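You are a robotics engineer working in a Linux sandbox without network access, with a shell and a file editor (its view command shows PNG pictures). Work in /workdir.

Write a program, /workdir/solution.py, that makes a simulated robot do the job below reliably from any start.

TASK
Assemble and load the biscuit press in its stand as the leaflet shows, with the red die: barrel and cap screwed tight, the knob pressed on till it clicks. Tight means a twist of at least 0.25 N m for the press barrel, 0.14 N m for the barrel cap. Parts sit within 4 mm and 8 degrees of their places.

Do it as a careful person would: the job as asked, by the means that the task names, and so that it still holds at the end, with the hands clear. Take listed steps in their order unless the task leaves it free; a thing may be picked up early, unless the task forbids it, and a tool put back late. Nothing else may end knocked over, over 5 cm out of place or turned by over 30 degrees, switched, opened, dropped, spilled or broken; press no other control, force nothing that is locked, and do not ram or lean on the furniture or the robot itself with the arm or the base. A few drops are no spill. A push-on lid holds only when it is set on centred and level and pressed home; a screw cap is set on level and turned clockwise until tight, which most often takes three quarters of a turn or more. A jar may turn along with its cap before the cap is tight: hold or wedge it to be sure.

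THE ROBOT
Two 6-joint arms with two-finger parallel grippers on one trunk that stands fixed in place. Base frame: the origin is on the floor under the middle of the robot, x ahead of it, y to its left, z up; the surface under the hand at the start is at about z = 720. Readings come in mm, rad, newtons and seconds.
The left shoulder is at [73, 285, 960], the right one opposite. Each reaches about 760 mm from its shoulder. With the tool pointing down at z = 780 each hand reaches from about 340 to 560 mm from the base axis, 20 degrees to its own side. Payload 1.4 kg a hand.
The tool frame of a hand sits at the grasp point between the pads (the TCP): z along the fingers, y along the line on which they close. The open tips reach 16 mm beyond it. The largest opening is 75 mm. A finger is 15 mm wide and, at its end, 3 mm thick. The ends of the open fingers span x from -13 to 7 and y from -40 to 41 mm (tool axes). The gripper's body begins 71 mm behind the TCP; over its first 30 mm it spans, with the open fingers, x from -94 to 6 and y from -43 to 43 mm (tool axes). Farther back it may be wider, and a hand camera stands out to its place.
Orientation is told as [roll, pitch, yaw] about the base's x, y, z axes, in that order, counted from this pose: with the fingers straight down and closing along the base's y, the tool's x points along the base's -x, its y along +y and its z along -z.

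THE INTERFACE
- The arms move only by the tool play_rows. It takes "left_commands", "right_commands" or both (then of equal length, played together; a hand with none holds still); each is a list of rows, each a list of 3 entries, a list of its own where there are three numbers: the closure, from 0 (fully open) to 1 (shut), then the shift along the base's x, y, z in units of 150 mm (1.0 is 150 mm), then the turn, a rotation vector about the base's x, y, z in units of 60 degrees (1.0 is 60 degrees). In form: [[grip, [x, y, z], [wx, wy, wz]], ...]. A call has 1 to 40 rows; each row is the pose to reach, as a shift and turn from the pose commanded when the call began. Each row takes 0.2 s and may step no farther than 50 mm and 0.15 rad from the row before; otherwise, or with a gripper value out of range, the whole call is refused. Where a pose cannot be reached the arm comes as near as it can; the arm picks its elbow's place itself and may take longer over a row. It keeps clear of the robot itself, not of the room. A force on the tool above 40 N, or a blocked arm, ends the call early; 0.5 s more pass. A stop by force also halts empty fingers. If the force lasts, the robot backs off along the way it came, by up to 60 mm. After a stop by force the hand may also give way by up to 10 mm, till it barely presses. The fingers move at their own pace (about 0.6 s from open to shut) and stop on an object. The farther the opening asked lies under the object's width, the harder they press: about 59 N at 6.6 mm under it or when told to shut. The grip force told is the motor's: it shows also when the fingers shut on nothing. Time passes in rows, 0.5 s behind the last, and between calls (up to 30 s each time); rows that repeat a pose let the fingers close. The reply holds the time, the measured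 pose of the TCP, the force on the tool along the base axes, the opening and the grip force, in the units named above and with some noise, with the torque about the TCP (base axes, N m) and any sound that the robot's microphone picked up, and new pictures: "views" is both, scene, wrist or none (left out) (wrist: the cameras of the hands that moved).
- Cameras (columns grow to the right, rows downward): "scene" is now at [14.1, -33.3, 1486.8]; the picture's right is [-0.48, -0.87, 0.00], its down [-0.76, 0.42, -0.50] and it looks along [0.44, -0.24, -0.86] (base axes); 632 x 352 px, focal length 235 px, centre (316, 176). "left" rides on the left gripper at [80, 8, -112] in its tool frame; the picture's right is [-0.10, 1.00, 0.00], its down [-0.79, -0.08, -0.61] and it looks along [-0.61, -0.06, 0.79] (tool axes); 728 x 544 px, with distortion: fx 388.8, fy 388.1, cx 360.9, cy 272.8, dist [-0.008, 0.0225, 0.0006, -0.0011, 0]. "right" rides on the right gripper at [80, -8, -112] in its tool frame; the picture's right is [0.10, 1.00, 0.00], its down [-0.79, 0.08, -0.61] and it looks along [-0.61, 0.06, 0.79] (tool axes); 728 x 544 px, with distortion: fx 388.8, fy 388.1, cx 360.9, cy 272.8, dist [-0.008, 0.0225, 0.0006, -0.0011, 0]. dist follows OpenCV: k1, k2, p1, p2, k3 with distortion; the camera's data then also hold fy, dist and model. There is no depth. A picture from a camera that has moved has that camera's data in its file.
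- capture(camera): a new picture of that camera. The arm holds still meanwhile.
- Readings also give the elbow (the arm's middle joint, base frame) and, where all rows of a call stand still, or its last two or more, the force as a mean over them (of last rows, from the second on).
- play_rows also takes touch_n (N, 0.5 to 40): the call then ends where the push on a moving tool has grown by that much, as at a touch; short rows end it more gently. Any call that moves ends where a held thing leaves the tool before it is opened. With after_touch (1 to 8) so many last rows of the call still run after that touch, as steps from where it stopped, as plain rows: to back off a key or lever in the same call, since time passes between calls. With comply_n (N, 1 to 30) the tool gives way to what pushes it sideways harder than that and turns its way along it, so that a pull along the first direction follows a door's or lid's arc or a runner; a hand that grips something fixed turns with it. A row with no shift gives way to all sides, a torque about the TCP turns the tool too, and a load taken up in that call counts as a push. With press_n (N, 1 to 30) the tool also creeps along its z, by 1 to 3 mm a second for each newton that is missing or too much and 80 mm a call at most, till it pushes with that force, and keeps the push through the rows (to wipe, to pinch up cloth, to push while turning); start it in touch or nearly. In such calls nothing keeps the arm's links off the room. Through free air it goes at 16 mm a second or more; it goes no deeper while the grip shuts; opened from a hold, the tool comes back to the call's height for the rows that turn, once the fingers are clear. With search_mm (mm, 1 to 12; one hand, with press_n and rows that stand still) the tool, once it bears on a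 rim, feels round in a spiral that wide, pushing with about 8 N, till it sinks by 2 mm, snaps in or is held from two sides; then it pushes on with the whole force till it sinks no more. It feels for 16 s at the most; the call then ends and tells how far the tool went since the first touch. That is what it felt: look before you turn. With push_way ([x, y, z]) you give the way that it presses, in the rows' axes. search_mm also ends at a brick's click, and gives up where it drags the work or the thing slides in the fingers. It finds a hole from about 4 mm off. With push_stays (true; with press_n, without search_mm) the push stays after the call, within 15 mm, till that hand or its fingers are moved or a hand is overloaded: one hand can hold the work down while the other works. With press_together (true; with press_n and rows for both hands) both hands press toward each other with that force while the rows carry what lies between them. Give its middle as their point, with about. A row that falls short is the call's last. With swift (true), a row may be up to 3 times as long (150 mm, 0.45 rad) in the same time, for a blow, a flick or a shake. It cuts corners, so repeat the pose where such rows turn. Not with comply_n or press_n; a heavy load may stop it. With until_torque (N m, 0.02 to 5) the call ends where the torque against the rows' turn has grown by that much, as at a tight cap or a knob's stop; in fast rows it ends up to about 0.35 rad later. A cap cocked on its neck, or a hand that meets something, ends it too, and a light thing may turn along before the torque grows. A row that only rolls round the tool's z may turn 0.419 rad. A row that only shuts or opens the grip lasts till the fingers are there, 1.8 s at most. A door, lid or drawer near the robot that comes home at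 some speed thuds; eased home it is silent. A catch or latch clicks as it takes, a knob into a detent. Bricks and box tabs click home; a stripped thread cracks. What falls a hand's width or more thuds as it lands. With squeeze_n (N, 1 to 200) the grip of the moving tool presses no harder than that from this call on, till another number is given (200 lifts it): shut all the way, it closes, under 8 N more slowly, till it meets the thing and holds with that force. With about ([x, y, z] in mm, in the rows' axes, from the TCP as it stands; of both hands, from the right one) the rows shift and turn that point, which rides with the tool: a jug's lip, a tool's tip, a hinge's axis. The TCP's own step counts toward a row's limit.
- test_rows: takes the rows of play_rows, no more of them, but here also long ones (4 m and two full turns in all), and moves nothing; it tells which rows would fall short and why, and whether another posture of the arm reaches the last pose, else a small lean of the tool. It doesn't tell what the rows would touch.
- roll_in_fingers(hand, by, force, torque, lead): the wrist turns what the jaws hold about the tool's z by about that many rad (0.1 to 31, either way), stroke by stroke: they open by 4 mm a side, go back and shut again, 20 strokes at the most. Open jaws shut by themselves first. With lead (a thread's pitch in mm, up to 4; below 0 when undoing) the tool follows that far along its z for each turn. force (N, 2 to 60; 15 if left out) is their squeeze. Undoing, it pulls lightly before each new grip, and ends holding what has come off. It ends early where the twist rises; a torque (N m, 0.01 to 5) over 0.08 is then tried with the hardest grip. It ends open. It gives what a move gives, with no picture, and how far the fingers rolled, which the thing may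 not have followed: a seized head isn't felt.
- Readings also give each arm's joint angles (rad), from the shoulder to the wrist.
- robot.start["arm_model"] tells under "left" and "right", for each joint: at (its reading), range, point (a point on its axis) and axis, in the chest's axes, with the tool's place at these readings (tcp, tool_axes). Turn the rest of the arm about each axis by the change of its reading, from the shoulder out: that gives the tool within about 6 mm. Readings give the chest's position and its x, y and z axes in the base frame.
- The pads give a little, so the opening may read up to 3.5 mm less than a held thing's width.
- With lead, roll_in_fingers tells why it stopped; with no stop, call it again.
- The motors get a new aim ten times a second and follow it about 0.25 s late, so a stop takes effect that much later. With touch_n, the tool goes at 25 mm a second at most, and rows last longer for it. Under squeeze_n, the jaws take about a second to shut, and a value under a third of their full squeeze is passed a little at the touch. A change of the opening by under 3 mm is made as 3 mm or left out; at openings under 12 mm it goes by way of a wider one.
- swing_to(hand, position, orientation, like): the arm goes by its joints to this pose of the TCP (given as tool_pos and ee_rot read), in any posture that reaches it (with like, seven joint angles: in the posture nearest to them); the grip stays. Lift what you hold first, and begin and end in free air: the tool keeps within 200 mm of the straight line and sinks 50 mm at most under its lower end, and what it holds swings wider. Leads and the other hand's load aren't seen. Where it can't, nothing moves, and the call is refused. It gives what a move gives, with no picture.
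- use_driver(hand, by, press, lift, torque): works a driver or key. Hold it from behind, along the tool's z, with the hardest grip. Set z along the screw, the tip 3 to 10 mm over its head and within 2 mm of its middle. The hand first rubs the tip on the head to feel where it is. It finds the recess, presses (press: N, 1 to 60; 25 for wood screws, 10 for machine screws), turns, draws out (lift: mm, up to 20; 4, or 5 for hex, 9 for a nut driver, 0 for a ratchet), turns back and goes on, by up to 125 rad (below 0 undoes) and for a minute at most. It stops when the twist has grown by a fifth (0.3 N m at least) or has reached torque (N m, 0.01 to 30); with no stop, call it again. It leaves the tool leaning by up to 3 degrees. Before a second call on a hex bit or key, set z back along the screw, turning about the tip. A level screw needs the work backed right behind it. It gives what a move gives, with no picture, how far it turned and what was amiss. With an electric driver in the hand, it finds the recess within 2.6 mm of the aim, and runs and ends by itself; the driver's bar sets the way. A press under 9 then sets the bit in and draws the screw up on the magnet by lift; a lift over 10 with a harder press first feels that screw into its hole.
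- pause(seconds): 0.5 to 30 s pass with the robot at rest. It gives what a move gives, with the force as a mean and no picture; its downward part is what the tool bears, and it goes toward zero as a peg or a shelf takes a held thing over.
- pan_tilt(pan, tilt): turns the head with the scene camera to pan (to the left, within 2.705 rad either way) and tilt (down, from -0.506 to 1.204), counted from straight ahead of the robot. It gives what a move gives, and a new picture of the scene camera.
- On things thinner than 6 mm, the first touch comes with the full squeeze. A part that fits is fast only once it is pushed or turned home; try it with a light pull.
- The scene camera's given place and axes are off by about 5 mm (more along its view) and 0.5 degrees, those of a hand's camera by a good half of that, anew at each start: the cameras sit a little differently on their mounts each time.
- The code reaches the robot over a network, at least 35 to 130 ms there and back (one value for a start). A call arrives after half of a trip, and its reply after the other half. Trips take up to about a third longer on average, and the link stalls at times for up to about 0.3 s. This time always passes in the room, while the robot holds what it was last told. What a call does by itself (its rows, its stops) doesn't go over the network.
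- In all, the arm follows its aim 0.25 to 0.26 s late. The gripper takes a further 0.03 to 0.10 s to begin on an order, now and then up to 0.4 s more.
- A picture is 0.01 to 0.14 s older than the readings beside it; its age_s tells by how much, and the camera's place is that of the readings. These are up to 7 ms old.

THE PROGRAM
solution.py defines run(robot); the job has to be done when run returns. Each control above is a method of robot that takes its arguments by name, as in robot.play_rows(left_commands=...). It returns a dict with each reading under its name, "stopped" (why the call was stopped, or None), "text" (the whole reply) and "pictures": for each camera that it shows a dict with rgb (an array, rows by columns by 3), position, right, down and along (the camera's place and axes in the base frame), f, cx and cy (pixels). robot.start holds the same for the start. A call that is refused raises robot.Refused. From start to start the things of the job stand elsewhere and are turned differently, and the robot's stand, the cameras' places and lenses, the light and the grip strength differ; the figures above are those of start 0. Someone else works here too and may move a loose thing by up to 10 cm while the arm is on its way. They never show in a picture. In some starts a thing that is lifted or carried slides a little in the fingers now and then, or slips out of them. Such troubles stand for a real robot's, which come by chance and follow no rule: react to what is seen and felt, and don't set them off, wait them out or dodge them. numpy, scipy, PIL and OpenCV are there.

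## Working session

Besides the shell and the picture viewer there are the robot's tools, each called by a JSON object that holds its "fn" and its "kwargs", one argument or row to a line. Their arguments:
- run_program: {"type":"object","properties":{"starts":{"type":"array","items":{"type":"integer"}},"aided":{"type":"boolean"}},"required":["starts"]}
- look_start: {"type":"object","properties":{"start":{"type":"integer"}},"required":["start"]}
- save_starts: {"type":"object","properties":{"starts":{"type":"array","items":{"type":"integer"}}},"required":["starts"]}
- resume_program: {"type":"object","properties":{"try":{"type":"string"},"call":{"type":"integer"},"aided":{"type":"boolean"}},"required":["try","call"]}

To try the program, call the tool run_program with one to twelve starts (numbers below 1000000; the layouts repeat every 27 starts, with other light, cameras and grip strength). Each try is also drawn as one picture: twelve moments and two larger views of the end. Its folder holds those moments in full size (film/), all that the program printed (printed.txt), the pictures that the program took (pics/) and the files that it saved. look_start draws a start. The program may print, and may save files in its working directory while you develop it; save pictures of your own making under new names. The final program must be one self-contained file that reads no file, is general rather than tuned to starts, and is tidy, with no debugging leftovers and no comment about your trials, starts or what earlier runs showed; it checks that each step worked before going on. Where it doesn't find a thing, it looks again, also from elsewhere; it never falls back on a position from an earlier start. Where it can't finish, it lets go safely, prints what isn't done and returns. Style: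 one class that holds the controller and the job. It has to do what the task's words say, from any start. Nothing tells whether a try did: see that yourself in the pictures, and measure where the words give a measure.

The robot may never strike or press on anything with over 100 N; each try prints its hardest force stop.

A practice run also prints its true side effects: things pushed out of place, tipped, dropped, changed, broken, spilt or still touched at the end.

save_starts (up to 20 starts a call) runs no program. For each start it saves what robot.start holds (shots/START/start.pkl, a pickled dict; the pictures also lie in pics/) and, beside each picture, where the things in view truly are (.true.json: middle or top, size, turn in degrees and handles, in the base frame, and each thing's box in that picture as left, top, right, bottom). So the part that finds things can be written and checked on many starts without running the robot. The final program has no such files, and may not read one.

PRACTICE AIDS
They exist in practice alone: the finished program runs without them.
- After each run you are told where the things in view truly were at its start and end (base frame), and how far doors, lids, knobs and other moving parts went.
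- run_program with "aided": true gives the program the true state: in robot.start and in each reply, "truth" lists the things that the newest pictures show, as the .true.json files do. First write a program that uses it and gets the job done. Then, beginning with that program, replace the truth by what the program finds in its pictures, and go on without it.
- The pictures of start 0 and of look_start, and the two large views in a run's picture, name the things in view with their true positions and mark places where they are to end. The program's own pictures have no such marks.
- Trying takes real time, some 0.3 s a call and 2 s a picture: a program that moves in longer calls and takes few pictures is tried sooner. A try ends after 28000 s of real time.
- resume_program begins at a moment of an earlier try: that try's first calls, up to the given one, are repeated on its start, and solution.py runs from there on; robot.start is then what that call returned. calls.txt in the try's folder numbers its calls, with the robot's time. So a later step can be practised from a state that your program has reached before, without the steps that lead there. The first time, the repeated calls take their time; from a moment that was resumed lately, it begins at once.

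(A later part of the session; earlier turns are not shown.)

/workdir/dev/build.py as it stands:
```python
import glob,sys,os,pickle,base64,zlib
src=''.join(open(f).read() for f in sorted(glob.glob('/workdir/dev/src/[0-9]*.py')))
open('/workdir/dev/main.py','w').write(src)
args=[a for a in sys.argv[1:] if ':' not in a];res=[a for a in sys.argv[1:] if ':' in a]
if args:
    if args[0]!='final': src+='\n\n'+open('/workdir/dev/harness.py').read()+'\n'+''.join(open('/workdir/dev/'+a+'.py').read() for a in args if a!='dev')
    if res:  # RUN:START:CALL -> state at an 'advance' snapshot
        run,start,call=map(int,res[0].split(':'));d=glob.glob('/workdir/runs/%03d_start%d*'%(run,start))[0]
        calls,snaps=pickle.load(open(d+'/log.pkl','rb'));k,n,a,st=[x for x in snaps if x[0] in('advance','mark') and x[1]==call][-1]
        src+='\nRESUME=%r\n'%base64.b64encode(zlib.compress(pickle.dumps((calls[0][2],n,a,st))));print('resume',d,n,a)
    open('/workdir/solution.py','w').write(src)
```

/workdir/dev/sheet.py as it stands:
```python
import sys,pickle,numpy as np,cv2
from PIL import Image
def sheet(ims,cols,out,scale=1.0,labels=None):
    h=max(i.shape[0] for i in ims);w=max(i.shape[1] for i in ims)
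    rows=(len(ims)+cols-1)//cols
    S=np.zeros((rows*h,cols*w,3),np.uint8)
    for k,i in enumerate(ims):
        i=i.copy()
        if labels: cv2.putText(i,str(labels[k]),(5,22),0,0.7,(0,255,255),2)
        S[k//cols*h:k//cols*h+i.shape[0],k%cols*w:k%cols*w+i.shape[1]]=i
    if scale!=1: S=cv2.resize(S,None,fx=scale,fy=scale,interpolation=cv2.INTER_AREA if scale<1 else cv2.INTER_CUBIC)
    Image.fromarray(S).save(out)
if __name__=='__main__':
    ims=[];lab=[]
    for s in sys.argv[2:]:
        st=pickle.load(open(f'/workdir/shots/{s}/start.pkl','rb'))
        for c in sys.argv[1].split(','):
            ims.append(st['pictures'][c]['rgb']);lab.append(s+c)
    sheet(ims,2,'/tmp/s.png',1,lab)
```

```bash
cd /workdir/dev/src; cat 6_motion.py 7_planning.py 9_run.py; cd /workdir; grep -ac ' shift_plunger' runs/0[345]*/out.txt | grep -v ':0$' | grep -v ':1$'
```

```text
    # ------------------------------------------------------------ moving

    def clearance(self, hand, joints, width, beside, ignore=()):
        """For each posture: the least gap between the hand, its load and its forearm, and anything else.

        beside gives the posture and the opening of the other hand.
        """
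        _, frames, tools = self.true_arm(hand, joints)
        _, far_frames, far_tool = self.true_arm(other_hand(hand), beside[0])
        balls, load = hand_balls(width), self.held(hand)
        if load and load not in ignore:
            skin = carry(self.frames[load], MODELS[load].skin)
            balls = np.vstack([balls, np.c_[skin, np.zeros(len(skin))]])
        points = np.concatenate([carry(tools, balls[:, :3]), forearm(frames)], 1)
        radii = np.r_[balls[:, 3], np.full(points.shape[1] - len(balls), 40)]
        gaps = eased((points[..., 2] - radii).min(1) - TABLE_TOP, FLOOR_BONUS)
        apart = norm(points[:, radii > 10, None] - forearm(far_frames), axis=-1).min(2) - radii[radii > 10]
        gaps = np.minimum(gaps, apart.min(1) - 60)
        solids = [(MODELS[name], self.world(name), FLOOR_BONUS if name == "board" else self.slack)
                  for name in self.things() if name not in ignore and self.parents[name] not in SIDE]
        solids.append((hand_model(round(beside[1])), far_tool, 0))
        if "board" in self.frames:
            room = self.home.board if self.home else self.world("board")
            solids.append((SURROUNDINGS, room, FLOOR_BONUS + self.slack))
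        for shape, frame, bonus in solids:
            near = norm(tools[:, :3, 3] - frame[:3, 3], axis=1) < shape.size + 330
            local = carry(inv(frame), points[near])
            gaps[near] = np.minimum(gaps[near], eased((distance(shape, local) - radii).min(1), bonus))
        near = points[..., 0].min(1) < 250
        read = carry(forward(hand, joints[near]), balls[:, :3])
        limb = norm(read[:, :, None] - upper_arm(joint_frames(hand, joints[near]))[:, None], axis=-1).min(2) - 32
        own = np.min([distance(TRUNK, read), distance(ARM_FOOT, read - shoulder(hand)), limb], 0)
        gaps[near] = np.minimum(gaps[near], (own - balls[:, 3]).min(1))
        return gaps

    def strain(self, hand, tools, width, wanted, ignore=(), beside=None):
        """Cost of tool poses: it grows near joint limits and obstacles, and is infinite beyond them.

        Poses near those that have been tried cost more. A loaded hand has less choice and may go closer.
        """
        beside = beside or (backward(other_hand(hand), parking(other_hand(hand))), 75)
        flat = tools.reshape(-1, 4, 4)
        cost = np.full(len(flat), np.inf)
        near = np.flatnonzero(joint_room(backward(hand, flat)) > -0.15)
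        if len(near):
            joints, strict = self.aim(hand, flat[near]), 0.3 if self.held(hand) else 1.0
            room, gaps = joint_room(joints), self.clearance(hand, joints, width, beside, ignore)
            soft = ramp(room, 0.25, 0.03) + 2 * ramp(gaps, wanted, wanted / 4) + 14 * stretch(joints)
            soft += 3 * (room < 0.03) + 3 * (gaps < wanted / 4)
            soft += sum(1.5 * ramp(pose_gap(flat[near], tool), 45, 10) for tool in self.tried)
            cost[near] = np.where((room > strict * 0.03) & (gaps > strict * wanted / 4), soft, np.inf)
        return cost.reshape(tools.shape[:-2])

    def rows(self, hand, tools):
        """Commanded poses in the form that the robot takes."""
        start, closure = self.command[hand], float(np.clip(1 - self.opening[hand] / 75, 0, 1))
        shifts, turns = (tools - start)[:, :3, 3] / 150, twist(tools @ inv(start))[:, 3:] / (60 * DEG)
        return {hand + "_commands": [[closure, shift, turn] for shift, turn in zip(shifts.tolist(), turns.tolist())]}

    def send(self, hand, tools, **options):
        """Play commanded poses. Falling short, or a stop that is no twist, raises InterruptedError."""
        tools = in_steps(self.command[hand], tools)
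        for first in range(0, len(tools), 40):
            chunk = tools[first:first + 40]
            reply = self.note(self.robot.play_rows(**self.rows(hand, chunk), **options))
            self.command[hand] = chunk[-1]
            trouble = reply["stopped"] or next((key for key in reply if "out of reach" in key), None)
            if trouble:
                self.command[hand] = self.reading(hand)
                self.adrift.add(hand)
                if "until_torque" not in options or "torque" not in trouble:
                    self.tried.append(self.world(hand))
                    self.setbacks += 1
                    raise InterruptedError(trouble)
                break
        return reply

    def follow(self, hand, route, pace=1.0):
        """Move through postures, easing in and out."""
        dense = between(route, 30)
        steps = twist(inv(forward(hand, dense[:-1])) @ forward(hand, dense[1:]))
        lengths = np.maximum(norm(steps[:, :3], axis=1) / 42, norm(steps[:, 3:], axis=1) / 0.135) / pace
        clock = np.r_[0, np.cumsum(lengths)]
        phase = np.linspace(0, 1, int(1.5 * clock[-1]) + 3)[1:]
        times = clock[-1] * phase**2 * (3 - 2 * phase)
        self.send(hand, forward(hand, np.stack([np.interp(times, clock, column) for column in dense.T], -1)))

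    def raised(self, hand, joints, lift):
        """A posture that holds the tool higher, leaning it outward as far as the reach requires."""
        tool = forward(hand, joints)
        sideways = np.cross(spin(Z, joints[0])[:3, 0], Z)
        tools = pose(tool[:3, 3] + lift * Z) @ spin(sideways, np.arange(0, 41, 5) * DEG) @ pose(-tool[:3, 3]) @ tool
        options = backward(hand, tools)
        fine = joint_room(options) > min(0.02, joint_room(joints) - 0.001)
        return options[fine.argmax()] if fine.any() else joints

    def lift(self, hand, height):
        """Raise the tool straight up."""
        if height > 0:
            start = backward(hand, self.command[hand])
            self.follow(hand, np.array([start, self.raised(hand, start, height)]), 0.4)

    def travel(self, hand, goal):
        """Go to a tool pose by the lowest route that stays clear of everything."""
        self.frames[hand, "jitter"] = pose()
        start, end = backward(hand, self.command[hand]), self.aim(hand, goal)
        rise = forward(hand, end)[2, 3] - self.command[hand][2, 3]
        width = max(self.reply[hand + "_gripper_width"], self.opening[hand])
        beside = self.joints[other_hand(hand)], self.reply[other_hand(hand) + "_gripper_width"]
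        routes = []
        for lift, even in product((0, 15, 35, 60, 100, 150, 210), (0, 1)):
            route = np.array([start, self.raised(hand, start, lift + even * max(rise, 0)),
                              self.raised(hand, end, lift + even * max(-rise, 0)), end])
            path = between(route, 6, 30, 6)
            gaps, spots = self.clearance(hand, path, width, beside), forward(hand, path)[:, :3, 3]
            allowed = [gaps[i] - 2 + 0.15 * norm(spots - spots[i], axis=1) for i in (0, -1)]
            routes.append(((np.minimum(np.minimum(*allowed), 25) - gaps).max(), route))
            if routes[-1][0] <= 0:
                break
        self.follow(hand, min(routes, key=lambda pair: pair[0])[1], 0.7 if self.held(hand) else 1.0)
        if hand in self.adrift:
            self.pin(hand)

    def pin(self, hand):
        """In free air, give the hand's pose outright, so that the commanded pose is known exactly."""
        tool = self.command[hand]
        angles = Rotation.from_matrix((tool @ FINGERS_DOWN)[:3, :3]).as_euler("xyz")
        try:
            self.note(self.robot.swing_to(hand=hand, position=tool[:3, 3].tolist(), orientation=angles.tolist(),
                                          like=self.reply[hand + "_joint angles"]))
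            self.adrift.discard(hand)
        except self.robot.Refused:
            pass

    def steer(self, hand, tools, **options):
        """Move the real tool from the first of these poses through the rest, leading each joint by its friction."""
        joints = self.aim(hand, tools)
        lead = JOINT_FRICTION * np.clip(np.diff(joints, axis=0) / (0.12 * DEG), -1, 1)
        return self.send(hand, forward(hand, joints[1:] + lead + self.droop[hand]), **options)

    def glide(self, hand, goal, step=8.0, **options):
        """Move the tool straight to a pose."""
        start = self.world(hand)
        move = twist(inv(start) @ goal)
        count = int(max(norm(move[:3]) / step, norm(move[3:]) / 0.08)) + 1
        self.steer(hand, start @ nudge(np.outer(np.arange(count + 1) / count, move)), **options)

    def settle(self, hand, goal, point, tolerance, tries=4):
        """Bring a point of the tool to rest where the goal pose has it, shaking off the joints' friction."""
        joints = self.aim(hand, goal)
        for _ in range(tries):
            self.send(hand, forward(hand, joints + self.droop[hand] + np.outer(SHAKE_FADE, SHAKE)))
            self.play[hand] *= 0.5
            self.droop[hand] = np.clip(self.droop[hand] + 0.6 * (joints - self.joints[hand]), -1.3 * DEG, 1.3 * DEG)
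            miss = (carry(self.world(hand), point[None]) - carry(goal, point[None]))[0]
            if norm(miss * (1, 1, 0.4)) < tolerance:
                return

    def bear(self, hand, goal=None, force=0.0, torque=0.0):
        """Press down (N) and twist clockwise (N m) at the pads, at a pose or wherever they are.

        The soft joints do so when their aim lies beyond them. False if the robot would not take that aim.
        """
        joints = self.joints[hand] if goal is None else self.aim(hand, goal)
        torques = jacobian(hand, joints, carry(forward(hand, joints), PAD[None])[0]) @ np.r_[-force * Z, -torque * Z]
        give = JOINT_GIVE if goal is None else JOINT_GIVE + JOINT_FLEX
        route = [backward(hand, self.command[hand]), joints + self.droop[hand] + torques * give]
        tools = forward(hand, between(route, 4)[[1, 2, 3, 4, 4, 4]])
        feasible = force < 5 or "short" not in self.robot.test_rows(**self.rows(hand, tools))["text"]
        if feasible:
            self.send(hand, tools)
        return feasible

    def plough(self, hand, tool, way, length):
        """Drive the fingertips this far from a pose against a resistance; gives how far they got.

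        Each joint is led by the sum of its lags, which keeps the soft arm on its line.
        """
        lead, done = np.zeros(6), 0.0
        for _ in range(80):
            joints = self.aim(hand, slide(way, done + 8) @ tool)
            self.send(hand, forward(hand, joints + lead)[None])
            lead += 0.6 * (joints - self.joints[hand])
            gone = carry(self.world(hand), TIP[None])[0] - carry(tool, TIP[None])[0]
            done = gone @ way
            if done > length or gone[2] > 5:
                break
        return done

    def grip(self, hand, opening, **options):
        self.opening[hand] = opening
        self.send(hand, self.command[hand][None], **options)

    def park(self, hand):
        if hand != self.bracing and norm((self.world(hand) - parking(hand))[:3, 3]) > 40:
            self.travel(hand, parking(hand))

    # ------------------------------------------------------------ planning

    def seat(self, name, height):
        """An upright pose on the axis of a part's base, once that is in the stand, at this height over its foot."""
        frame, base = self.world("stand"), JOB[name].base
        foot = self.world(base) if self.due(name) else self.seat(base, JOB[base].seat)
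        frame[:3, 3] = carry(foot, height * Z[None])[0]
        return frame

    def collar(self):
        """An upright pose where the plunger's rod leaves the cap."""
        return self.seat("knob", self.height("cap") + 2 * MODELS["cap"].centre[2] - self.height("plunger"))

    def due(self, name):
        """Whether the base of a part is in the stand."""
        return "stand" in (JOB[name].base, self.parents.get(JOB[name].base))

    def pick_costs(self, hand, name, frame, holds, ignore=()):
        """Cost of each of these grasps of a part at this pose, and of its approach."""
        tools, opening = frame @ holds, open_width(name)
        steep = lean(tools @ FINGERS_DOWN) < 80 * DEG
        cost = np.full(steep.shape, np.inf)
        cost[steep] = self.strain(hand, tools[steep], opening, 16, ignore)
        fine = np.isfinite(cost)
        cost[fine] += 0.5 * self.strain(hand, tools[fine] @ slide(Z, -BACK_OFF), opening, 16, ignore)
        overhang = norm((carry(tools, PAD[None]) - carry(frame, MODELS[name].centre[None]))[..., 0, :2], axis=-1)
        return cost + 1.5 * lean(tools @ FINGERS_DOWN) + 3 * abs(tools[..., 2, 1]) + overhang / JOB[name].squeeze

    def seat_costs(self, hand, name, holds, brace=None):
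        """Cost of fitting a part with these tool poses in its frame, while the other hand is parked or braces."""
        part, cost, beside, width = JOB[name], 0.0, None, open_width(name)
        if brace:
            cost, width = brace.cost, part.width + 2 if name == "knob" else width
            beside = self.aim(other_hand(hand), self.collar() @ brace.hold), min(brace.opening, JOB["plunger"].width)
        for height in (part.release + 8, part.entries[0] + HOVER):
            cost = cost + self.strain(hand, self.seat(name, height) @ holds, width, 16, [name], beside) / 2
        # Edge-on, a camera cannot tell where along its view an opening lies, nor face-on how the die leans.
        eyes = (holds @ self.frames[hand, "camera"])[..., :3, 3]
        steepness = eyes[..., 2] / norm(eyes, axis=-1)
        cost = cost + 4 * ramp(steepness, 0.45, 0) + 5 * ramp(steepness, 0.86, 0.95) * (name == "die")
        heading = np.arctan2(*(self.seat(name, 0)[:3, 3] - shoulder(hand))[1::-1])
        return cost + 0.3 * ((self.seat(name, 0) @ holds)[..., :3, 0] @ spin(Z, heading)[:3, 0] + 1)

    def top_costs(self, hand, name, brace):
        """Cost of each grasp from above of a part that is in the press; the knob needs the wrist behind its push."""
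        tilted = 1.5 * abs(TOP_TILTS - 0.15) + 12 * ramp(-TOP_TILTS, 0.1, 0.5) * (name == "knob")
        return self.seat_costs(hand, name, grasps(name)[:len(TOP_TILTS)], brace) + tilted[:, None]

    def finish_costs(self, hand, name):
        """For each grasp: the least cost of fitting the part when it is held so."""
        cost = np.full(grasps(name).shape[:2], np.inf)
        cost[:len(TOP_TILTS)] = np.min([self.top_costs(hand, name, brace) for brace in self.braces(hand, name)], 0)
        if name == "ring":
            return np.minimum(cost, np.roll(cost, len(GRASP_TURNS) // 2, 1))
        return np.broadcast_to(cost.min(1, keepdims=True), cost.shape)

    def free_spots(self, name):
        """Places of the board, in its frame, where a part can be put down between the others."""
        spots = grid(np.arange(-300, 301, 30.0), np.arange(-90, 91, 30.0), [10])
        points = carry(self.world("board"), spots)
        gaps = np.min([distance(MODELS[other], carry(inv(self.world(other)), points))
                       for other in self.things() if other not in (name, "board")]
                      + [norm(points - place, axis=1) - 50 for place in self.blocked], 0)
        order = np.argsort(norm(points[:, :2] - (370, 0.5 * self.world("stand")[1, 3]), axis=1) - 2 * gaps.clip(0, 80))
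        spots, chosen = spots[order][gaps[order] > MODELS[name].size * 0.6 + 22] * (1, 1, 0), []
        while len(spots) and len(chosen) < 14:
            chosen.append(spots[0])
            spots = spots[norm(spots - spots[0], axis=1) > 50]
        return chosen

    def rest_poses(self, name):
        """World poses at which a part can be put down: upright, on its side, upside down; no worse than it is now."""
        shape, spots, now = MODELS[name], self.free_spots(name), upset(self.world(name))
        yaws = (0, 60, 120) if name == "ring" else (0,)
        poses = [pose(spot, Z * yaw * DEG) for spot, yaw in product(spots, yaws)]
        for tilt, turns in ((shape.side, range(0, 360, 45)), (180, yaws))[:now]:
            for spot, yaw in product(spots[:5], turns):
                turn = spin(Z, yaw * DEG) @ spin(Y, -tilt * DEG) @ pose(-shape.centre)
                poses.append(pose(spot - carry(turn, shape.skin)[:, 2].min() * Z) @ turn)
        return [self.world("board") @ frame for frame in poses if not precarious(name, frame)]

    def routes(self, name, finish):
        """Ways to go on with a part in hand, as (places to put it down, costs per hand and grasp)."""
        ways = [(-1, finish)]
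        if self.due(name):
            yield [], finish
        for spot in self.rest_poses(name):
            there = {hand: self.pick_costs(hand, name, spot, grasps(name), [name]) for hand in SIDE}
            sequels = [costs for stage, costs in ways if stage < upset(spot)]
            onward = min((there[hand] + costs[hand]).min() for hand in SIDE for costs in sequels)
            onward += RELAY_COST * (1.6 if upset(spot) else 1)
            if name != "ring":
                there = {hand: cost.min(1, keepdims=True) for hand, cost in there.items()}
            ways.append((upset(spot), {hand: cost + onward for hand, cost in there.items()}))
            yield [spot], ways[-1][1]

    def usual_plans(self, name, frames):
        """Plans with the usual grasps of a part at one of these poses, until no better one can follow."""
        finish = {hand: self.finish_costs(hand, name) for hand in SIDE}
        picks = [(hand, frame, self.pick_costs(hand, name, frame, grasps(name))) for hand in SIDE for frame in frames]
        floor = min(cost.min() for *_, cost in picks) + min(cost.min() for cost in finish.values()) + RELAY_COST
        for spots, onward in self.routes(name, finish):
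            plans = [cheapest(hand, frame, grasps(name), cost + onward[hand], spots) for hand, frame, cost in picks]
            yield from plans
            if min(plan.cost for plan in plans) <= floor:
                return

    def makeshift_plans(self, name, frames):
        """Plans that fetch a part nearer with a grasp that is a little off the usual ones."""
        usual, spots = grasps(name).reshape(-1, 4, 4), self.rest_poses(name)
        for hand, frame, _ in product(SIDE, frames, range(30)):
            offsets = CHANCE.uniform(-1, 1, (5000, 6))
            holds = CHANCE.choice(usual, len(offsets)) @ pose(PAD) @ nudge(offsets * LEEWAY) @ pose(-PAD)
            cost = self.pick_costs(hand, name, frame, holds) + (offsets**2).sum(1) + 2 * RELAY_COST
            yield cheapest(hand, frame, holds, cost, spots)

    def plan(self, name):
        """Choose the hand and the grasp, and where to put the part down if no grasp serves at once."""
        frames = [self.world(name)] + [self.world(name) @ pose(2 * MODELS[name].centre, np.pi * X)] * (name in DROPPED)
        if name != "ring":
            frames = [frame @ spin(Z, np.arctan2(frame[2, 1], frame[2, 0])) for frame in frames]
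        for self.slack in (0.0, 4.0):
            best = min(self.usual_plans(name, frames), key=lambda plan: plan.cost, default=Record(cost=np.inf))
            if np.isfinite(best.cost):
                break
        if best.cost > AWKWARD + TURNOVER_COST * (upset(self.world(name)) == 2):
            best = min(best, *self.makeshift_plans(name, frames), key=lambda plan: plan.cost)
        return best

    def plan_stroke(self, name):
        """The hand, and its poses in the frame of a screwed part, for the best clockwise stroke."""
        holds = spin(Z, -STROKE_STEP * np.arange(72)) @ grasps(name)[:len(TOP_TILTS), :1]
        options = []
        for hand in SIDE:
            cost = sum(self.strain(hand, self.seat(name, height) @ holds, open_width(name), 16, [name]) / 2
                       for height in (JOB[name].seat, JOB[name].rest + 10))
            gain = 4.5 - cost - 2.5 * abs(TOP_TILTS - 0.15)[:, None]
            totals = np.cumsum([np.roll(gain, -i, 1) for i in range(40)], 0)
            count, row, first = np.unravel_index(totals.argmax(), totals.shape)
            options.append((totals.max(), hand, np.roll(holds[row], -first, 0)[:count + 1]))
        _, hand, stroke = max(options, key=lambda option: option[0])
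        if len(stroke) < 4:
            raise RuntimeError(f"there is no room to turn the {name}")
        return hand, stroke

    def plan_shift(self, name):
        """The hand and the grasp that slide the plunger by this part, and the other hand's brace."""
        options = [(self.top_costs(hand, name, brace), hand, brace)
                   for hand in SIDE for brace in self.braces(hand, name)]
        cost, hand, brace = min(options, key=lambda option: option[0].min())
        if not np.isfinite(cost.min()):
            raise RuntimeError("the plunger is out of reach")
        return hand, grasps(name)[np.unravel_index(cost.argmin(), cost.shape)], brace

    def plan_push(self, wanted):
        """The hand, the way and the pose just before the stand's base that push it about in the wanted direction."""
        headings, tilts, rolls = grid(GRASP_TURNS, np.array([10, 15, 20, 30]) * DEG, GRASP_TURNS).T
        leaning = spin(Z, headings) @ spin(Y, -tilts) @ spin(Z, rolls) @ FINGERS_DOWN @ pose(-TIP)
        stand, options = self.world("stand"), []
        for axis, hand in product(stand[:3, :2].T, SIDE):
            way = axis * np.sign(axis @ wanted) + wanted
            way /= norm(way)
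            edge = 1 / (abs(way @ stand[:3, :2]) / STAND_HALF).max()
            tools = pose(stand[:3, 3] + 8 * Z - (edge + RUN_UP) * way) @ leaning[leaning[:, :3, 2] @ way > 0.1]
            stages = (slide(Z, BACK_OFF), []), (pose(), ["stand"]), (slide(way, LONGEST_PUSH), ["stand", *JOB])
            cost = sum(self.strain(hand, shift @ tools, 0, 16, ignore) for shift, ignore in stages)
            cost += 3 * abs(tools[:, 2, 0]) - 2 * tools[:, :3, 2] @ way - 20 * way @ wanted
            options.append((cost.min(), hand, way, tools[cost.argmin()]))
        cost, *plan = min(options, key=lambda option: option[0])
        if not np.isfinite(cost):
            raise RuntimeError("the stand cannot be moved")
        return plan

    def braces(self, hand, name):
        """The other hand's best ways to lie on the cap from the side, for the steps that need it.

        Its shut fingertips hold the press down while the plunger is raised; for the knob it pinches the rod.
        """
        if name not in ("plunger", "knob") or self.parents.get("cap") != "stand" or self.clicked:
            return [None]
        short, opening, force = (0, open_width("plunger"), 1.5) if name == "knob" else (22, 0, 6.0)
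        tilted, other = spin(Y, -BRACE_TILTS) @ FINGERS_DOWN @ pose(-BRACE_PAD), other_hand(hand)
        drops = -carry(tilted, np.insert(TIP_CORNERS + PAD[::2], 1, 0, 1))[..., 2].min(1)
        holds = (spin(Z, GRASP_TURNS) @ (pose(np.outer(drops, Z) - short * X) @ tilted)[:, None]).reshape(-1, 4, 4)
        tools = self.collar() @ holds
        cost = sum(self.strain(other, tools @ slide(Z, -back), opening, 16, JOB) for back in (0, BACK_OFF))
        cost += 0.4 * abs(backward(other, tools)[:, 4]) + 8 * (lean(holds) - np.pi / 2)
        # A hand that presses hard is aimed well below the knob and back toward its own shoulder.
        outward = (self.collar()[:3, 3] - shoulder(hand))[:2]
        cost += 3 * ramp(tools[:, :2, 2] @ outward / norm(outward), 0.2, 0.8)
        return [Record(cost=cost[i], hold=holds[i], opening=opening, force=force) for i in np.argsort(cost)[:8]]



def run(robot):
    BiscuitPress(robot).run()
runs/033_start63/out.txt:30
runs/034_start75/out.txt:4
runs/044_start110/out.txt:3
runs/050_start27/out.txt:20
runs/050_start48/out.txt:2
```

```bash
cd /workdir; cat dev/lg.sh; cat dev/rl.py; for r in 033_start63 034_start75 044_start110 050_start48; do echo == $r; grep -a -n ' shift_plunger' runs/$r/out.txt | head -5; done; grep -a -n -A28 ' shift_plunger' runs/044_start110/out.txt | cut -c1-170 | head -110
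```

```text
#!/bin/bash
# lg.sh run start [from-pattern] [to-pattern]
f=$(ls -d /workdir/runs/$(printf %03d $1)_start$2/out.txt | tail -1)
awk -v a="${3:-advance ring}" -v b="${4:-^end }" '$0~a{f=1} f&&$0~b{exit} f' $f | grep -v '^  File\|^    [a-z].*[(=]\|^ *[~^]' | grep -v "${X:-touch_n.*| $\|settle}" | sed -E 's/ (green|yellow|board):[0-9.]+\/[0-9]+//g; s/; the commanded pose is now the measured one//; s/stopped in row/STOP row/' | cut -c1-${W:-260}
"load harness logs"
import sys,pickle,glob,time,copy;sys.path.insert(0,'/workdir/dev')
from main import *
from PIL import Image
from truths import truth
from sheet import sheet
np.set_printoptions(precision=1,suppress=True,linewidth=220)
TN={'stand':'press stand','ring':'winged nose ring','die':'flower die','green die':'clover die','yellow die':'ring die','barrel':'press barrel','dough':'dough log','plunger':'plunger','cap':'barrel cap','knob':'plunger knob','board':'white prep board'}
def dirs(n,s='*'): return sorted(glob.glob(f'/workdir/runs/{int(n):03d}_start{s}'),key=lambda d:int(d.split('start')[-1]))
class Run:
    def __init__(s,d,start=None):
        if start is not None: d=dirs(d,start)[0]
        s.d=d;s.start=int(d.split('start')[-1].split('_')[0]);s.calls,s.snaps=pickle.load(open(d+'/log.pkl','rb'))
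        s.files=sorted((f for f in glob.glob(d+'/pics/*.png') if not f.split('/')[-1].startswith('000')),key=lambda f:int(f.split('/')[-1].split('_')[0]))
        s.pn={};k=0
        for i,c in enumerate(s.calls):
            for cam in (c[2]['pictures'] if i else ()): s.pn[i,cam]=s.files[k];assert s.files[k].endswith(cam+'.png');k+=1
    def pic(s,n,cam): return {**s.calls[n][2]['pictures'][cam],'rgb':np.array(Image.open(s.pn[n,cam]).convert('RGB'))}
    def bot(s,n,kind='study'):
        k,n,a,st=[x for x in s.snaps if x[0]==kind and x[1]==n][0];b=BiscuitPress.__new__(BiscuitPress);b.__dict__.update(copy.deepcopy(st));b.reply=s.calls[n][2];b.views=[];b.__dict__.setdefault('phantoms',{n:[] for n in MODELS});return b,a
    def looks(s): return [(x[1],x[2][0]) for x in s.snaps if x[0]=='study']
    def restudy(s,n):
        b,(h,f)=s.bot(n);v=b.study(h,s.pic(n,h),f);return b,v
def overlay(b,v,rgb,names=None,crop=None):
    im=(255*(rgb/255.)**0.8).astype(np.uint8);eye=b.world('board')@v.eye
    for n in names or b.things():
        p,_=sight(v,MODELS[n],inv(eye)@b.world(n),b.occluders(v.camera,n));r=v.seen.get(n)
        for u in project(v,carry(inv(eye)@b.world(n),p))[::1]: cv2.circle(im,tuple((u*16).round().astype(int)),10,(0,220,0) if r is None or r.good else (255,0,255),-1,cv2.LINE_AA,4)
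    return np.ascontiguousarray(im[::-1,::-1])
def show(run,ns,cols=2,over=True,scale=1.0):
    ims=[]
    for n in ns:
        b,(h,eye)=run.bot(n,'studied');b0,v=run.restudy(n);v.eye=eye;rgb=run.pic(n,h)['rgb']
        ims.append(overlay(b,v,rgb) if over else np.ascontiguousarray(rgb[::-1,::-1]))
    sheet(ims,cols,'/tmp/s.png',scale,ns)
def terr(b,s,n):
    T=truth(s%27);B=T['white prep board'];Bp=pose([*B['centre'][:2],730],Z*B['yaw']*DEG)
    f=inv(b.world('board'))@b.world(n);sk=carry(f,MODELS[n].skin);c=carry(f,MODELS[n].centre[None])[0]
    return c-carry(inv(Bp),np.array([T[TN[n]]['centre']]))[0],lean(f)/DEG-T[TN[n]]['tilt']
== 033_start63
243:#450 t1048 shift_plunger
259:#477 t1110 shift_plunger
276:#511 t1182 shift_plunger
295:#547 t1254 shift_plunger
314:#582 t1326 shift_plunger
== 034_start75
262:#476 t1098 shift_plunger
276:#511 t1170 shift_plunger
289:#543 t1237 shift_plunger
302:#573 t1300 shift_plunger
== 044_start110
262:#491 t1158 shift_plunger
276:#526 t1228 shift_plunger
288:#556 t1288 shift_plunger
== 050_start48
403:#715 t1616 shift_plunger
418:#746 t1685 shift_plunger
262:#491 t1158 shift_plunger
263-#491 t1158 plan_shift plunger -> (left,[ 1.9  7.2 62. ]<142,R{cost=1.10}) 1.2s
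264-   #495 look right cap:0.61/1 barrel:0.76/1 plunger:0.71/2
265-   #499 look right cap:0.58/1 barrel:0.86/1 plunger:0.76/0
266-   #503 look right cap:0.76/2 barrel:0.93/4
267-      #509 bear 6.0 0.00 F [-1.9, 0.0, 6.9] M [0.09, -0.04, 0.0] off [-3.2 -2.1 -2.2] [-0.5  1.2  0.1] z 870.7 dyaw 0.09  st[558 150 744 y-139 t0] kn[635 89 744 y116 
268-#509 t1196 brace right R{cost=1.10} -> None 35.1s
269-   #511 look left stand:0.68/1 board:0.81/0 knob:0.91/0 cap:0.89/2 barrel:0.77/1 plunger:0.69/1
270-   #514 left 1 {'squeeze_n': 40} F [0.9, 0.0, -0.6] M [-0.02, 0.03, 0.01] w 9.0 40.9 | 
271-      #517 bear -1.5 0.00 F [-0.5, 0.9, -1.6] M [0.01, 0.0, 0.03] off [ 0.6 -0.  -3.5] [0.  0.3 0. ] z 904.4 dyaw -0.08  st[558 150 744 y-139 t0] kn[635 89 744 y116 t
272-      #518 bear -3.0 0.00 F [-2.2, -0.3, -1.9] M [0.01, 0.04, -0.02] off [ 0.5 -0.8  0.5] [-0.1  0.2 -0.2] z 908.4 dyaw -0.18  st[558 150 744 y-139 t0] kn[635 89 744 
273-#525 t1227 check_seat left plunger 86.97
274-   #526 look left board:0.87/1 knob:1.00/0 cap:0.63/0 plunger:0.70/1
275-#526 t1228 advance knob
276:#526 t1228 shift_plunger
277-#526 t1228 plan_shift plunger -> (left,[ 0.   6.4 62.6]<150,R{cost=1.10}) 1.2s
278-   #529 look right cap:0.59/0 barrel:0.80/1 plunger:0.73/0
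279-   #533 look right cap:0.67/1 barrel:0.84/0 plunger:0.92/0
280-   #536 look right cap:0.79/1 barrel:0.88/1
281-      #539 bear 6.0 0.00 F [-0.8, -0.1, 6.5] M [0.02, 0.03, -0.01] off [-2.5 -0.4 -2.5] [-0.4  1.2  0.1] z 870.6 dyaw 0.22  st[558 150 744 y-139 t0] kn[635 89 744 y11
282-#539 t1256 brace right R{cost=1.10} -> None 27.6s
283-   #541 look left stand:0.63/1 board:0.93/1 cap:0.81/1 barrel:0.78/1 plunger:0.69/0
284-   #546 left 1 {'squeeze_n': 40} F [1.8, 0.8, -0.2] M [0.0, -0.01, -0.01] w 9.0 38.9 | 
285-#555 t1287 check_seat left plunger 87.46
286-   #556 look left board:0.90/1 cap:0.77/2 plunger:0.80/2
287-#556 t1288 advance knob
288:#556 t1288 shift_plunger
289-#556 t1288 plan_shift plunger -> (left,[ 0.   6.4 62.6]<150,R{cost=1.10}) 1.2s
290-   #559 look right cap:0.56/0 barrel:0.91/1 plunger:0.72/1
291-   #563 look right cap:0.75/2 barrel:0.81/1 plunger:0.95/0
292-   #566 look right cap:0.77/2 barrel:0.83/1
293-      #572 bear 6.0 0.00 F [-0.1, 0.0, 5.8] M [0.1, 0.04, 0.02] off [-1.4 -0.4 -2.5] [-0.5  0.9  0.1] z 870.6 dyaw -0.09  st[558 150 744 y-139 t0] kn[635 89 744 y116 
294-#572 t1322 brace right R{cost=1.10} -> None 32.1s
295-   #574 look left stand:0.55/1 board:0.82/1 cap:0.78/1 barrel:0.81/1 plunger:0.84/0
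296-   #579 left 1 {'squeeze_n': 40} F [6.3, -0.5, 0.6] M [0.05, 0.05, 0.01] w 9.0 37.6 | 
297-      #582 bear -1.5 0.00 F [-0.6, 0.5, -1.2] M [0.01, 0.0, -0.05] off [ 0.4 -0.4  0.1] [ 0.1 -0.1 -0. ] z 908.2 dyaw -0.07  st[558 150 744 y-139 t0] kn[635 89 744 y1
298-#589 t1355 check_seat left plunger 86.55
299-   #590 look left stand:0.75/5 board:0.90/2 cap:0.72/9 plunger:0.76/1
300-#590 t1356 advance knob
301-#590 t1356 plan knob -> R{hand=right cost=13.06 spots=([401.7 115.7 730. ]<0)} 3.5s
302-#590 t1356 pick knob R{hand=right cost=13.06 spots=([401.7 115.7 730. ]<0)}
303-   #593 look right stand:0.72/1 board:0.97/0 knob:0.64/1 cap:0.72/2 barrel:0.65/2 ring:0.75/2
304-   #595 look right stand:0.73/0 board:0.97/0 knob:0.49/1 barrel:0.68/0 ring:0.87/2
305-   #597 look right stand:0.77/4 board:0.91/0 knob:0.60/1 barrel:1.00/1 ring:0.85/3
306-   #601 right 1 {'squeeze_n': 60} F [-0.7, -0.2, 0.0] M [0.02, 0.01, 0.02] w 34.6 59.8 | 
307-   #604 look right stand:0.70/3 board:0.97/0 knob:0.79/8 barrel:0.93/2 ring:0.75/0
308-#604 t1386 set_down right knob ([401.7 115.7 730. ]<0)
309-   #606 look right stand:0.64/7 board:0.97/6 knob:0.55/2 cap:0.57/0 barrel:0.57/0 ring:0.63/0
310-   #612 look right stand:0.65/6 board:0.98/6 knob:0.80/5 cap:0.56/1 barrel:0.78/0 ring:0.66/0
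311-#612 t1403 advance knob
312-#612 t1403 plan knob -> R{hand=left cost=3.22 spots=()} 1.1s
313-#612 t1403 pick knob R{hand=left cost=3.22 spots=()}
314-   #615 look left stand:0.66/1 board:0.88/2 knob:0.84/9 cap:0.63/2 barrel:0.72/0 ring:0.70/2
315-   #617 look left stand:0.72/3 board:0.85/0 knob:0.79/1 cap:0.61/1 barrel:0.88/1 ring:0.71/1
316-   #619 look left stand:0.76/4 board:0.87/0 knob:0.77/0 barrel:0.78/0 ring:0.70/1
```

```bash
cd /workdir/dev; python build.py >/dev/null; cat base.py | head -150
```

```text
import pickle,time,sys
sys.path.insert(0,'/workdir/dev')
from kin import *
np.set_printoptions(precision=2,suppress=True,linewidth=200)
class Dev:
    def __init__(s,robot):
        s.r=robot;s.last=robot.start;s.log=[('start',{},robot.start,None)]
        s.cmd={h:s.pose(h) for h in SIDE};s.g={h:1-s.last[h+'_gripper_width']/75 for h in SIDE}
    def pose(s,h): return np.array(s.last[h+'_tool_pos'],float),rpy(s.last[h+'_ee_rot'])
    def call(s,name,**k):
        t=time.time();r=getattr(s.r,name)(**k)
        if 'left_tool_pos' in r: s.last=r
        s.log.append((name,k,r,{h:(c[0].copy(),c[1].copy()) for h,c in s.cmd.items()}));s.dt=time.time()-t
        return r
    def rows(s,h,p,R,g=None,step=30,ang=0.12,hold=0):
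        p0,R0=s.cmd[h];d=np.array(p,float)-p0;w=vr(R@R0.T)
        if g is not None: s.g[h]=g
        n=int(max(1,np.ceil(np.linalg.norm(d)/step),np.ceil(np.linalg.norm(w)/ang)))
        rows=[[float(s.g[h]),(d*k/n/150).tolist(),(w*k/n/(np.pi/3)).tolist()] for k in list(range(1,n+1))+[n]*hold]
        s.cmd[h]=(np.array(p,float),R);return rows
    def move(s,h,p,R,g=None,step=30,ang=0.12,hold=0,**k):
        r=s.call('play_rows',**{h+'_commands':s.rows(h,p,R,g,step,ang,hold)},**k)
        if r['stopped']: print('STOP',r['stopped']); s.cmd[h]=s.pose(h)
        return r
    def show(s,h,tag=''):
        p,R=s.pose(h);c=s.cmd[h]
        print(tag,h,'t',s.last['t'],'p',p,'err',p-c[0],np.degrees(vr(R@c[1].T)),'F',s.last[h+'_wrist_force'],'M',s.last[h+'_moment'],'w',s.last[h+'_gripper_width'],s.last[h+'_finger_force'],'real %.1f'%s.dt)
    def save(s): pickle.dump(s.log,open('log.pkl','wb'))
def ori(yaw,tilt=0): return Rz(yaw)@Ry(-tilt)@DOWN
def ok(h,p,R,m=0.03):
    a=ik(h,np.array(p,float),R)
    return a is not None and (a>LO+m).all() and (a<HI-m).all()
def jmove(d,h,p,R,g=None,hold=1,**k):
    "joint-space move"
    p=np.array(p,float);assert ok(h,p,R),('unreach',h,p,ik(h,p,R))
    p0,R0=d.cmd[h];a0=ik(h,p0,R0);a1=ik(h,p,R)
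    if g is not None:d.g[h]=g
    n=1
    while True:
        P=[fk(h,a0+(a1-a0)*i/n) for i in range(n+1)]
        if all(np.linalg.norm(P[i+1][0]-P[i][0])<35 and np.linalg.norm(vr(P[i+1][1]@P[i][1].T))<0.12 for i in range(n)):break
        n+=1
    rows=[[float(d.g[h]),((q-p0)/150).tolist(),(vr(Q@R0.T)/(np.pi/3)).tolist()] for q,Q in P[1:]+[P[-1]]*hold]
    d.cmd[h]=(p,R);r=d.call('play_rows',**{h+'_commands':rows},**k)
    if r['stopped']: print('STOP',r['stopped']); d.cmd[h]=d.pose(h)
    return r
def azim(h,c): return np.arctan2(c[1]-300*SIDE[h],c[0]-60)
```

```bash
cd /workdir/dev/src; cat 3_vision.py
```

```text
# ---------------------------------------------------------------- pictures

def ramp(values, low, high):
    return np.clip((values - low) / (high - low), 0, 1)


def smooth(rgb):
    return cv2.GaussianBlur(np.float32(rgb), (0, 0), 0.7)


def gradients(view):
    image = smooth(view.rgb)
    return cv2.Sobel(image, -1, 1, 0, scale=1 / 8), cv2.Sobel(image, -1, 0, 1, scale=1 / 8)


def make_view(picture):
    """A picture with its lens and its colour classes (0 to 255); free marks the usable pixels."""
    red, green, blue = cv2.split(smooth(picture["rgb"]))
    bright = np.maximum(np.maximum(red, green), blue) + 10
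    shade = bright / np.percentile(np.minimum(green, red), 92)
    tints = {"red": ramp((red - np.maximum(green, blue)) / bright, 0.25, 0.4),
             "green": ramp((green - np.maximum(red, blue)) / bright, 0.04, 0.14)}
    tints["yellow"] = ramp((np.minimum(red, green) - blue) / bright, 0.16, 0.26) * (1 - tints["red"])
    plain = 1 - np.maximum.reduce(list(tints.values()))
    tints.update(dark=ramp(shade, 0.62, 0.45) * plain, dim=ramp(shade, 0.9, 0.7),
                 steel=ramp(shade, 0.08, 0.2) * plain, pale=ramp(shade, 0.6, 0.8))
    return Record(rgb=picture["rgb"], tints={name: np.uint8(255 * tint) for name, tint in tints.items()},
                  focal=np.float32([picture["f"], picture.get("fy", picture["f"])]),
                  centre=np.float32([picture["cx"], picture["cy"]]),
                  lens=np.float32(picture.get("dist", np.zeros(5))),
                  free=np.ones(red.shape, np.uint8), flow=None, ahead=None, seen={})


def camera_pose(picture):
    axes = np.array([picture["right"], picture["down"], picture["along"]], float).T
    return pose(picture["position"], Rotation.from_matrix(axes).as_rotvec())


def project(view, points):
    """Pixels of points in the camera's frame."""
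    depth = np.maximum(points[..., 2], 1)
    x, y = points[..., 0] / depth, points[..., 1] / depth
    k1, k2, p1, p2, _ = view.lens
    r = np.minimum(x * x + y * y, 3)
    gain = 1 + r * (k1 + r * k2) + 2 * (p1 * y + p2 * x).clip(-0.01, 0.01)
    return np.stack([x * gain + p2 * r, y * gain + p1 * r], -1) * view.focal + view.centre


def sample(image, pixels):
    """Image values at an (m, n, 2) array of pixels; zero outside."""
    return cv2.remap(image, np.float32(pixels).clip(-9, 9999), None, cv2.INTER_LINEAR)


def cover(view, free, points):
    """Clear the mask where a convex piece lies, given by its corners in the camera's frame."""
    if points[:, 2].min() > 5:
        corners = cv2.convexHull(project(view, points).round().astype(np.int32))
        cv2.fillConvexPoly(free, corners, 0)
        cv2.polylines(free, [corners], True, 0, 5)


def flow(view, blur):
    """Edge directions as doubled-angle vectors of about unit length, blurred."""
    if view.flow is None:
        dx, dy = gradients(view)
        xx, yy, xy = (cv2.transform(pair, np.full((1, 3), 1 / 3)) for pair in (dx * dx, dy * dy, dx * dy))
        weight = view.free / (xx + yy + 6 + cv2.GaussianBlur(xx + yy, (0, 0), 3))
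        view.flow = np.float16(np.dstack([(xx - yy) * weight, 2 * xy * weight]))
    return cv2.GaussianBlur(np.float32(view.flow), (0, 0), blur)


def edges(shape, eye):
    """Edge points and tangents of a shape that it does not itself hide from the eye."""
    sides = []
    for r, z0, z1 in shape.walls:
        opening = np.arccos(r / max(r, np.hypot(eye[0], eye[1])))
        for angle in np.arctan2(eye[1], eye[0]) + np.array([opening, -opening]):
            sides.append([(r * np.cos(angle), r * np.sin(angle), z) for z in (z0, z1)])
    points, tangents = (np.vstack(pair) for pair in zip((shape.points, shape.tangents), along(sides, 2)))
    shown = ~hidden(shape, points, eye)
    return points[shown], tangents[shown]


def concealed(points, others):
    """Which points of the camera's frame lie behind other things, given as (shape, pose)."""
    out = np.zeros(len(points), bool)
    for shape, frame in others:
        back = inv(frame)
        out |= hidden(shape, carry(back, points), back[:3, 3], -0.3)
    return out


def sight(view, shape, frame, others):
    """The edges of a shape at a pose (camera frame) that the picture can show."""
    points, tangents = edges(shape, inv(frame)[:3, 3])
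    seen = carry(frame, points)
    pixels = project(view, seen)
    shown = (seen[:, 2] > 30) & (pixels > 3).all(1) & (pixels < np.array(view.free.shape[::-1]) - 4).all(1)
    free = sample(view.free, pixels[None])[0] > 0
    shown &= free if view.ahead is None else free | (seen @ view.ahead[:3] + view.ahead[3] > 0)
    shown[shown] = ~concealed(seen[shown], others)
    return points[shown], tangents[shown]


def image_normals(view, frame, points, tangents):
    pixels = project(view, carry(frame, points))
    way = project(view, carry(frame, points + 0.1 * tangents)) - pixels
    return pixels, way[:, ::-1] * (-1, 1) / (norm(way, axis=1, keepdims=True) + 1e-9)


def thin(points, tangents, most):
    keep = np.linspace(0, len(points) - 1, min(most, len(points))).astype(int)
    return points[keep], tangents[keep]


def colour_votes(view, shape, frames, middle, free, others=()):
    """For poses near a middle one: the summed colour agreement of the tint points, and how many show."""
    agree, shown = np.zeros((2, len(frames)))
    eye = inv(middle)[:3, 3]
    for tint, points in shape.tints:
        if len(shape.walls):
            points = carry(spin(Z, np.arctan2(eye[1], eye[0])), points)
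            points = points[(distance(shape, points) < 0) | ~hidden(shape, points, eye)]
        points = points[~concealed(carry(middle, points), others)]
        if len(points):
            pixels = project(view, carry(np.float32(frames), np.float32(points)))
            usable = sample(free, pixels)
            agree += (sample(view.tints[tint], pixels) * usable).sum(1) / 255
            shown += usable.sum(1)
    return agree, shown


def edge_votes(view, frames, middle, points, tangents, field, free):
    """For poses near a middle one: the summed edge agreement of the points, and how many show."""
    x, y = image_normals(view, middle, points, tangents)[1].T
    pixels = project(view, carry(np.float32(frames), np.float32(points)))
    found, usable = sample(field, pixels), sample(free, pixels)
    return (found[..., 0] * usable) @ (x * x - y * y) + (found[..., 1] * usable) @ (2 * x * y), usable.sum(1)


def pixel_slopes(view, frame, points, normals):
    """How a small motion of the frame moves each point's pixel along its normal."""
    seen = carry(frame, points)
    pull = normals * view.focal / seen[:, 2:]
    pull = np.c_[pull, -(pull * seen[:, :2]).sum(1) / seen[:, 2]] @ frame[:3, :3]
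    return np.c_[pull, np.cross(points, pull)]


def anneal(view, shape, guess, cov, others):
    """Coarse pose search: ever narrower random draws from the prior, kept by edges and colour.

    The wider the prior is in the picture, the more searches are made; each gives one pose.
    """
    points, tangents = thin(*sight(view, shape, guess, others), 110)
    if len(points) < 12:
        return
    root = np.linalg.cholesky(cov)
    slopes = pixel_slopes(view, guess, points, image_normals(view, guess, points, tangents)[1])
    doubt = np.sqrt(((slopes @ root) ** 2).sum(1).mean())
    for _ in range(int(np.clip(doubt / 4, 1, 8))):
        best, width = np.zeros((1, 6)), 1.3
        while doubt * width > 1.2:
            count = int(np.clip(150 * doubt * width, 600, 6000))
            draws = np.vstack([best, CHANCE.choice(best, count) + width * CHANCE.standard_normal((count, 6))])
            frames = guess @ nudge(draws @ root.T)
            field = flow(view, 4 if doubt * width > 14 else 2.5 if doubt * width > 5 else 1.2)
            score = edge_votes(view, frames, frames[0], points, tangents, field, view.free)[0] / len(points)
            agree, shown = colour_votes(view, shape, frames, frames[0], view.free, others)
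            score *= (agree + 2) / (shown + 2) * np.exp(-0.004 * (draws**2).sum(1))
            best, width = draws[np.argsort(-score)[:25]], width * 0.4
        yield guess @ nudge(root @ best[0])


def edge_offsets(contrast, pixels, normals, reach):
    """The three strongest edges across each pixel's normal: their offsets and weights."""
    steps = np.arange(-reach - 1, reach + 1.01, 0.5)
    line = pixels[:, None] + steps[:, None] * normals[:, None]
    dx, dy = (sample(image, line) for image in contrast)
    x, y = normals[:, 0, None, None], normals[:, 1, None, None]
    across, aside = (np.sqrt((g**2).mean(2)) for g in (dx * x + dy * y, dy * x - dx * y))
    before, here, after = across[:, :-2], across[:, 1:-1], across[:, 2:]
    peak = (here > before) & (here >= after) & (here > 1.2) & (aside[:, 1:-1] < 0.5 * here + 0.3)
    offsets = steps[1:-1] + 0.25 * (before - after) / np.minimum(before - 2 * here + after, -1e-6)
    order = np.argsort(-here * peak, 1)[:, :3]
    return np.take_along_axis(offsets * peak, order, 1), np.take_along_axis(ramp(here, 0, 8) * peak, order, 1)


def refine(view, shape, frame, guess, cov, others):
    """Pull a pose onto the picture's edges, against a prior; None if too little of the shape shows."""
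    prior, contrast = inv(cov), gradients(view)
    for reach, scale in ((4, 2), (3, 1.2), (2, 0.7)):
        points, tangents = sight(view, shape, frame, others)
        if len(points) < 16:
            return None
        pixels, normals = image_normals(view, frame, points, tangents)
        offsets, strengths = edge_offsets(contrast, pixels, normals, reach)
        slopes, rows = pixel_slopes(view, frame, points, normals), np.arange(len(points))
        for _ in range(4):
            misses = offsets - ((project(view, carry(frame, points)) - pixels) * normals).sum(1)[:, None]
            weights = strengths / (1 + (misses / scale) ** 2) ** 2
            miss, weight = misses[rows, weights.argmax(1)], weights.max(1)
            information = prior + slopes.T @ (slopes * weight[:, None])
            pull = slopes.T @ (weight * miss) - prior @ twist(inv(guess) @ frame)
            frame = frame @ nudge(solve(information, pull))
    step = twist(inv(guess) @ frame)
    agree, shown = colour_votes(view, shape, frame[None], frame, view.free, others)
    allowed = np.maximum(1, 0.45 * view.focal[0] / carry(frame, points)[:, 2])
    matched = ((abs(misses) < allowed[:, None]) * ramp(strengths, 0, 0.3)).max(1)
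    support = matched.mean() * (agree[0] + 3) / (shown[0] + 3)
    return Record(frame=frame, cov=inv(information), support=support, surprise=step @ prior @ step,
                  count=len(points), share=len(points) / len(edges(shape, inv(frame)[:3, 3])[0]))


def fit(view, shape, guess, cov, others=()):
    """The best fit of a shape to a picture from a prior pose (camera frame), or None."""
    results = [refine(view, shape, start, guess, cov, others) for start in anneal(view, shape, guess, cov, others)]
    return max(filter(None, results), key=lambda result: result.support - result.surprise / 200, default=None)


def in_view(view, point, margin=90):
    """Whether a point of the camera's frame lies in or near the picture."""
    pixel = project(view, point)
    return point[2] > 40 and (pixel > -margin).all() and (pixel < np.array(view.free.shape[::-1]) + margin).all()


def shows(view, name):
    """Whether a picture has confirmed a thing."""
    return name in view.seen and view.seen[name].good


def shortlist(shape, views, masks, groups, tile=120.0, count=8):
    """The most promising distinct poses among groups of candidates (turn, positions), over all views."""
    sources = [(view, inv(view.eye), flow(view, 2.0), free) for view, free in zip(views, masks)]
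    scores, poses = [np.zeros(0)], [np.zeros((0, 4, 4))]
    for turn, spots in groups:
        tiles = np.floor(spots[:, :2] / tile) @ (1, 1000)
        for key in np.unique(tiles):
            frames = pose(spots[tiles == key]) @ turn
            middle = pose(spots[tiles == key].mean(0)) @ turn
            usable = [source for source in sources if in_view(source[0], (source[1] @ middle)[:3, 3])]
            usable = sorted(usable, key=lambda source: norm((source[1] @ middle)[:3, 3]))[:4]
            agree, shown = sum((np.array(colour_votes(view, shape, back @ frames, back @ middle, free))
                                for view, back, _, free in usable), np.zeros((2, len(frames))))
            colour = agree / (shown + 1)
            frames, colour = frames[colour > 0.45], colour[colour > 0.45]
            if len(frames):
                agree, shown = sum(np.array(edge_votes(
                    view, back @ frames, back @ middle, *thin(*edges(shape, inv(back @ middle)[:3, 3]), 60),
                    field, free)) for view, back, field, free in usable)
                score = agree / (shown + 40) * colour
                kept = np.argsort(score)[-40:]
                scores.append(score[kept])
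                poses.append(frames[kept])
    poses, best = np.vstack(poses)[np.argsort(-np.concatenate(scores))], []
    while len(poses) and len(best) < count:
        best.append(poses[0])
        poses = poses[(norm(poses[:, :3, 3] - best[-1][:3, 3], axis=1) > 14)
                      | (poses[:, :3, 2] @ best[-1][:3, 2] < 0.7)]
    return best


def grid(*axes):
    return np.stack(np.meshgrid(*axes, indexing="ij"), -1).reshape(-1, len(axes))
```

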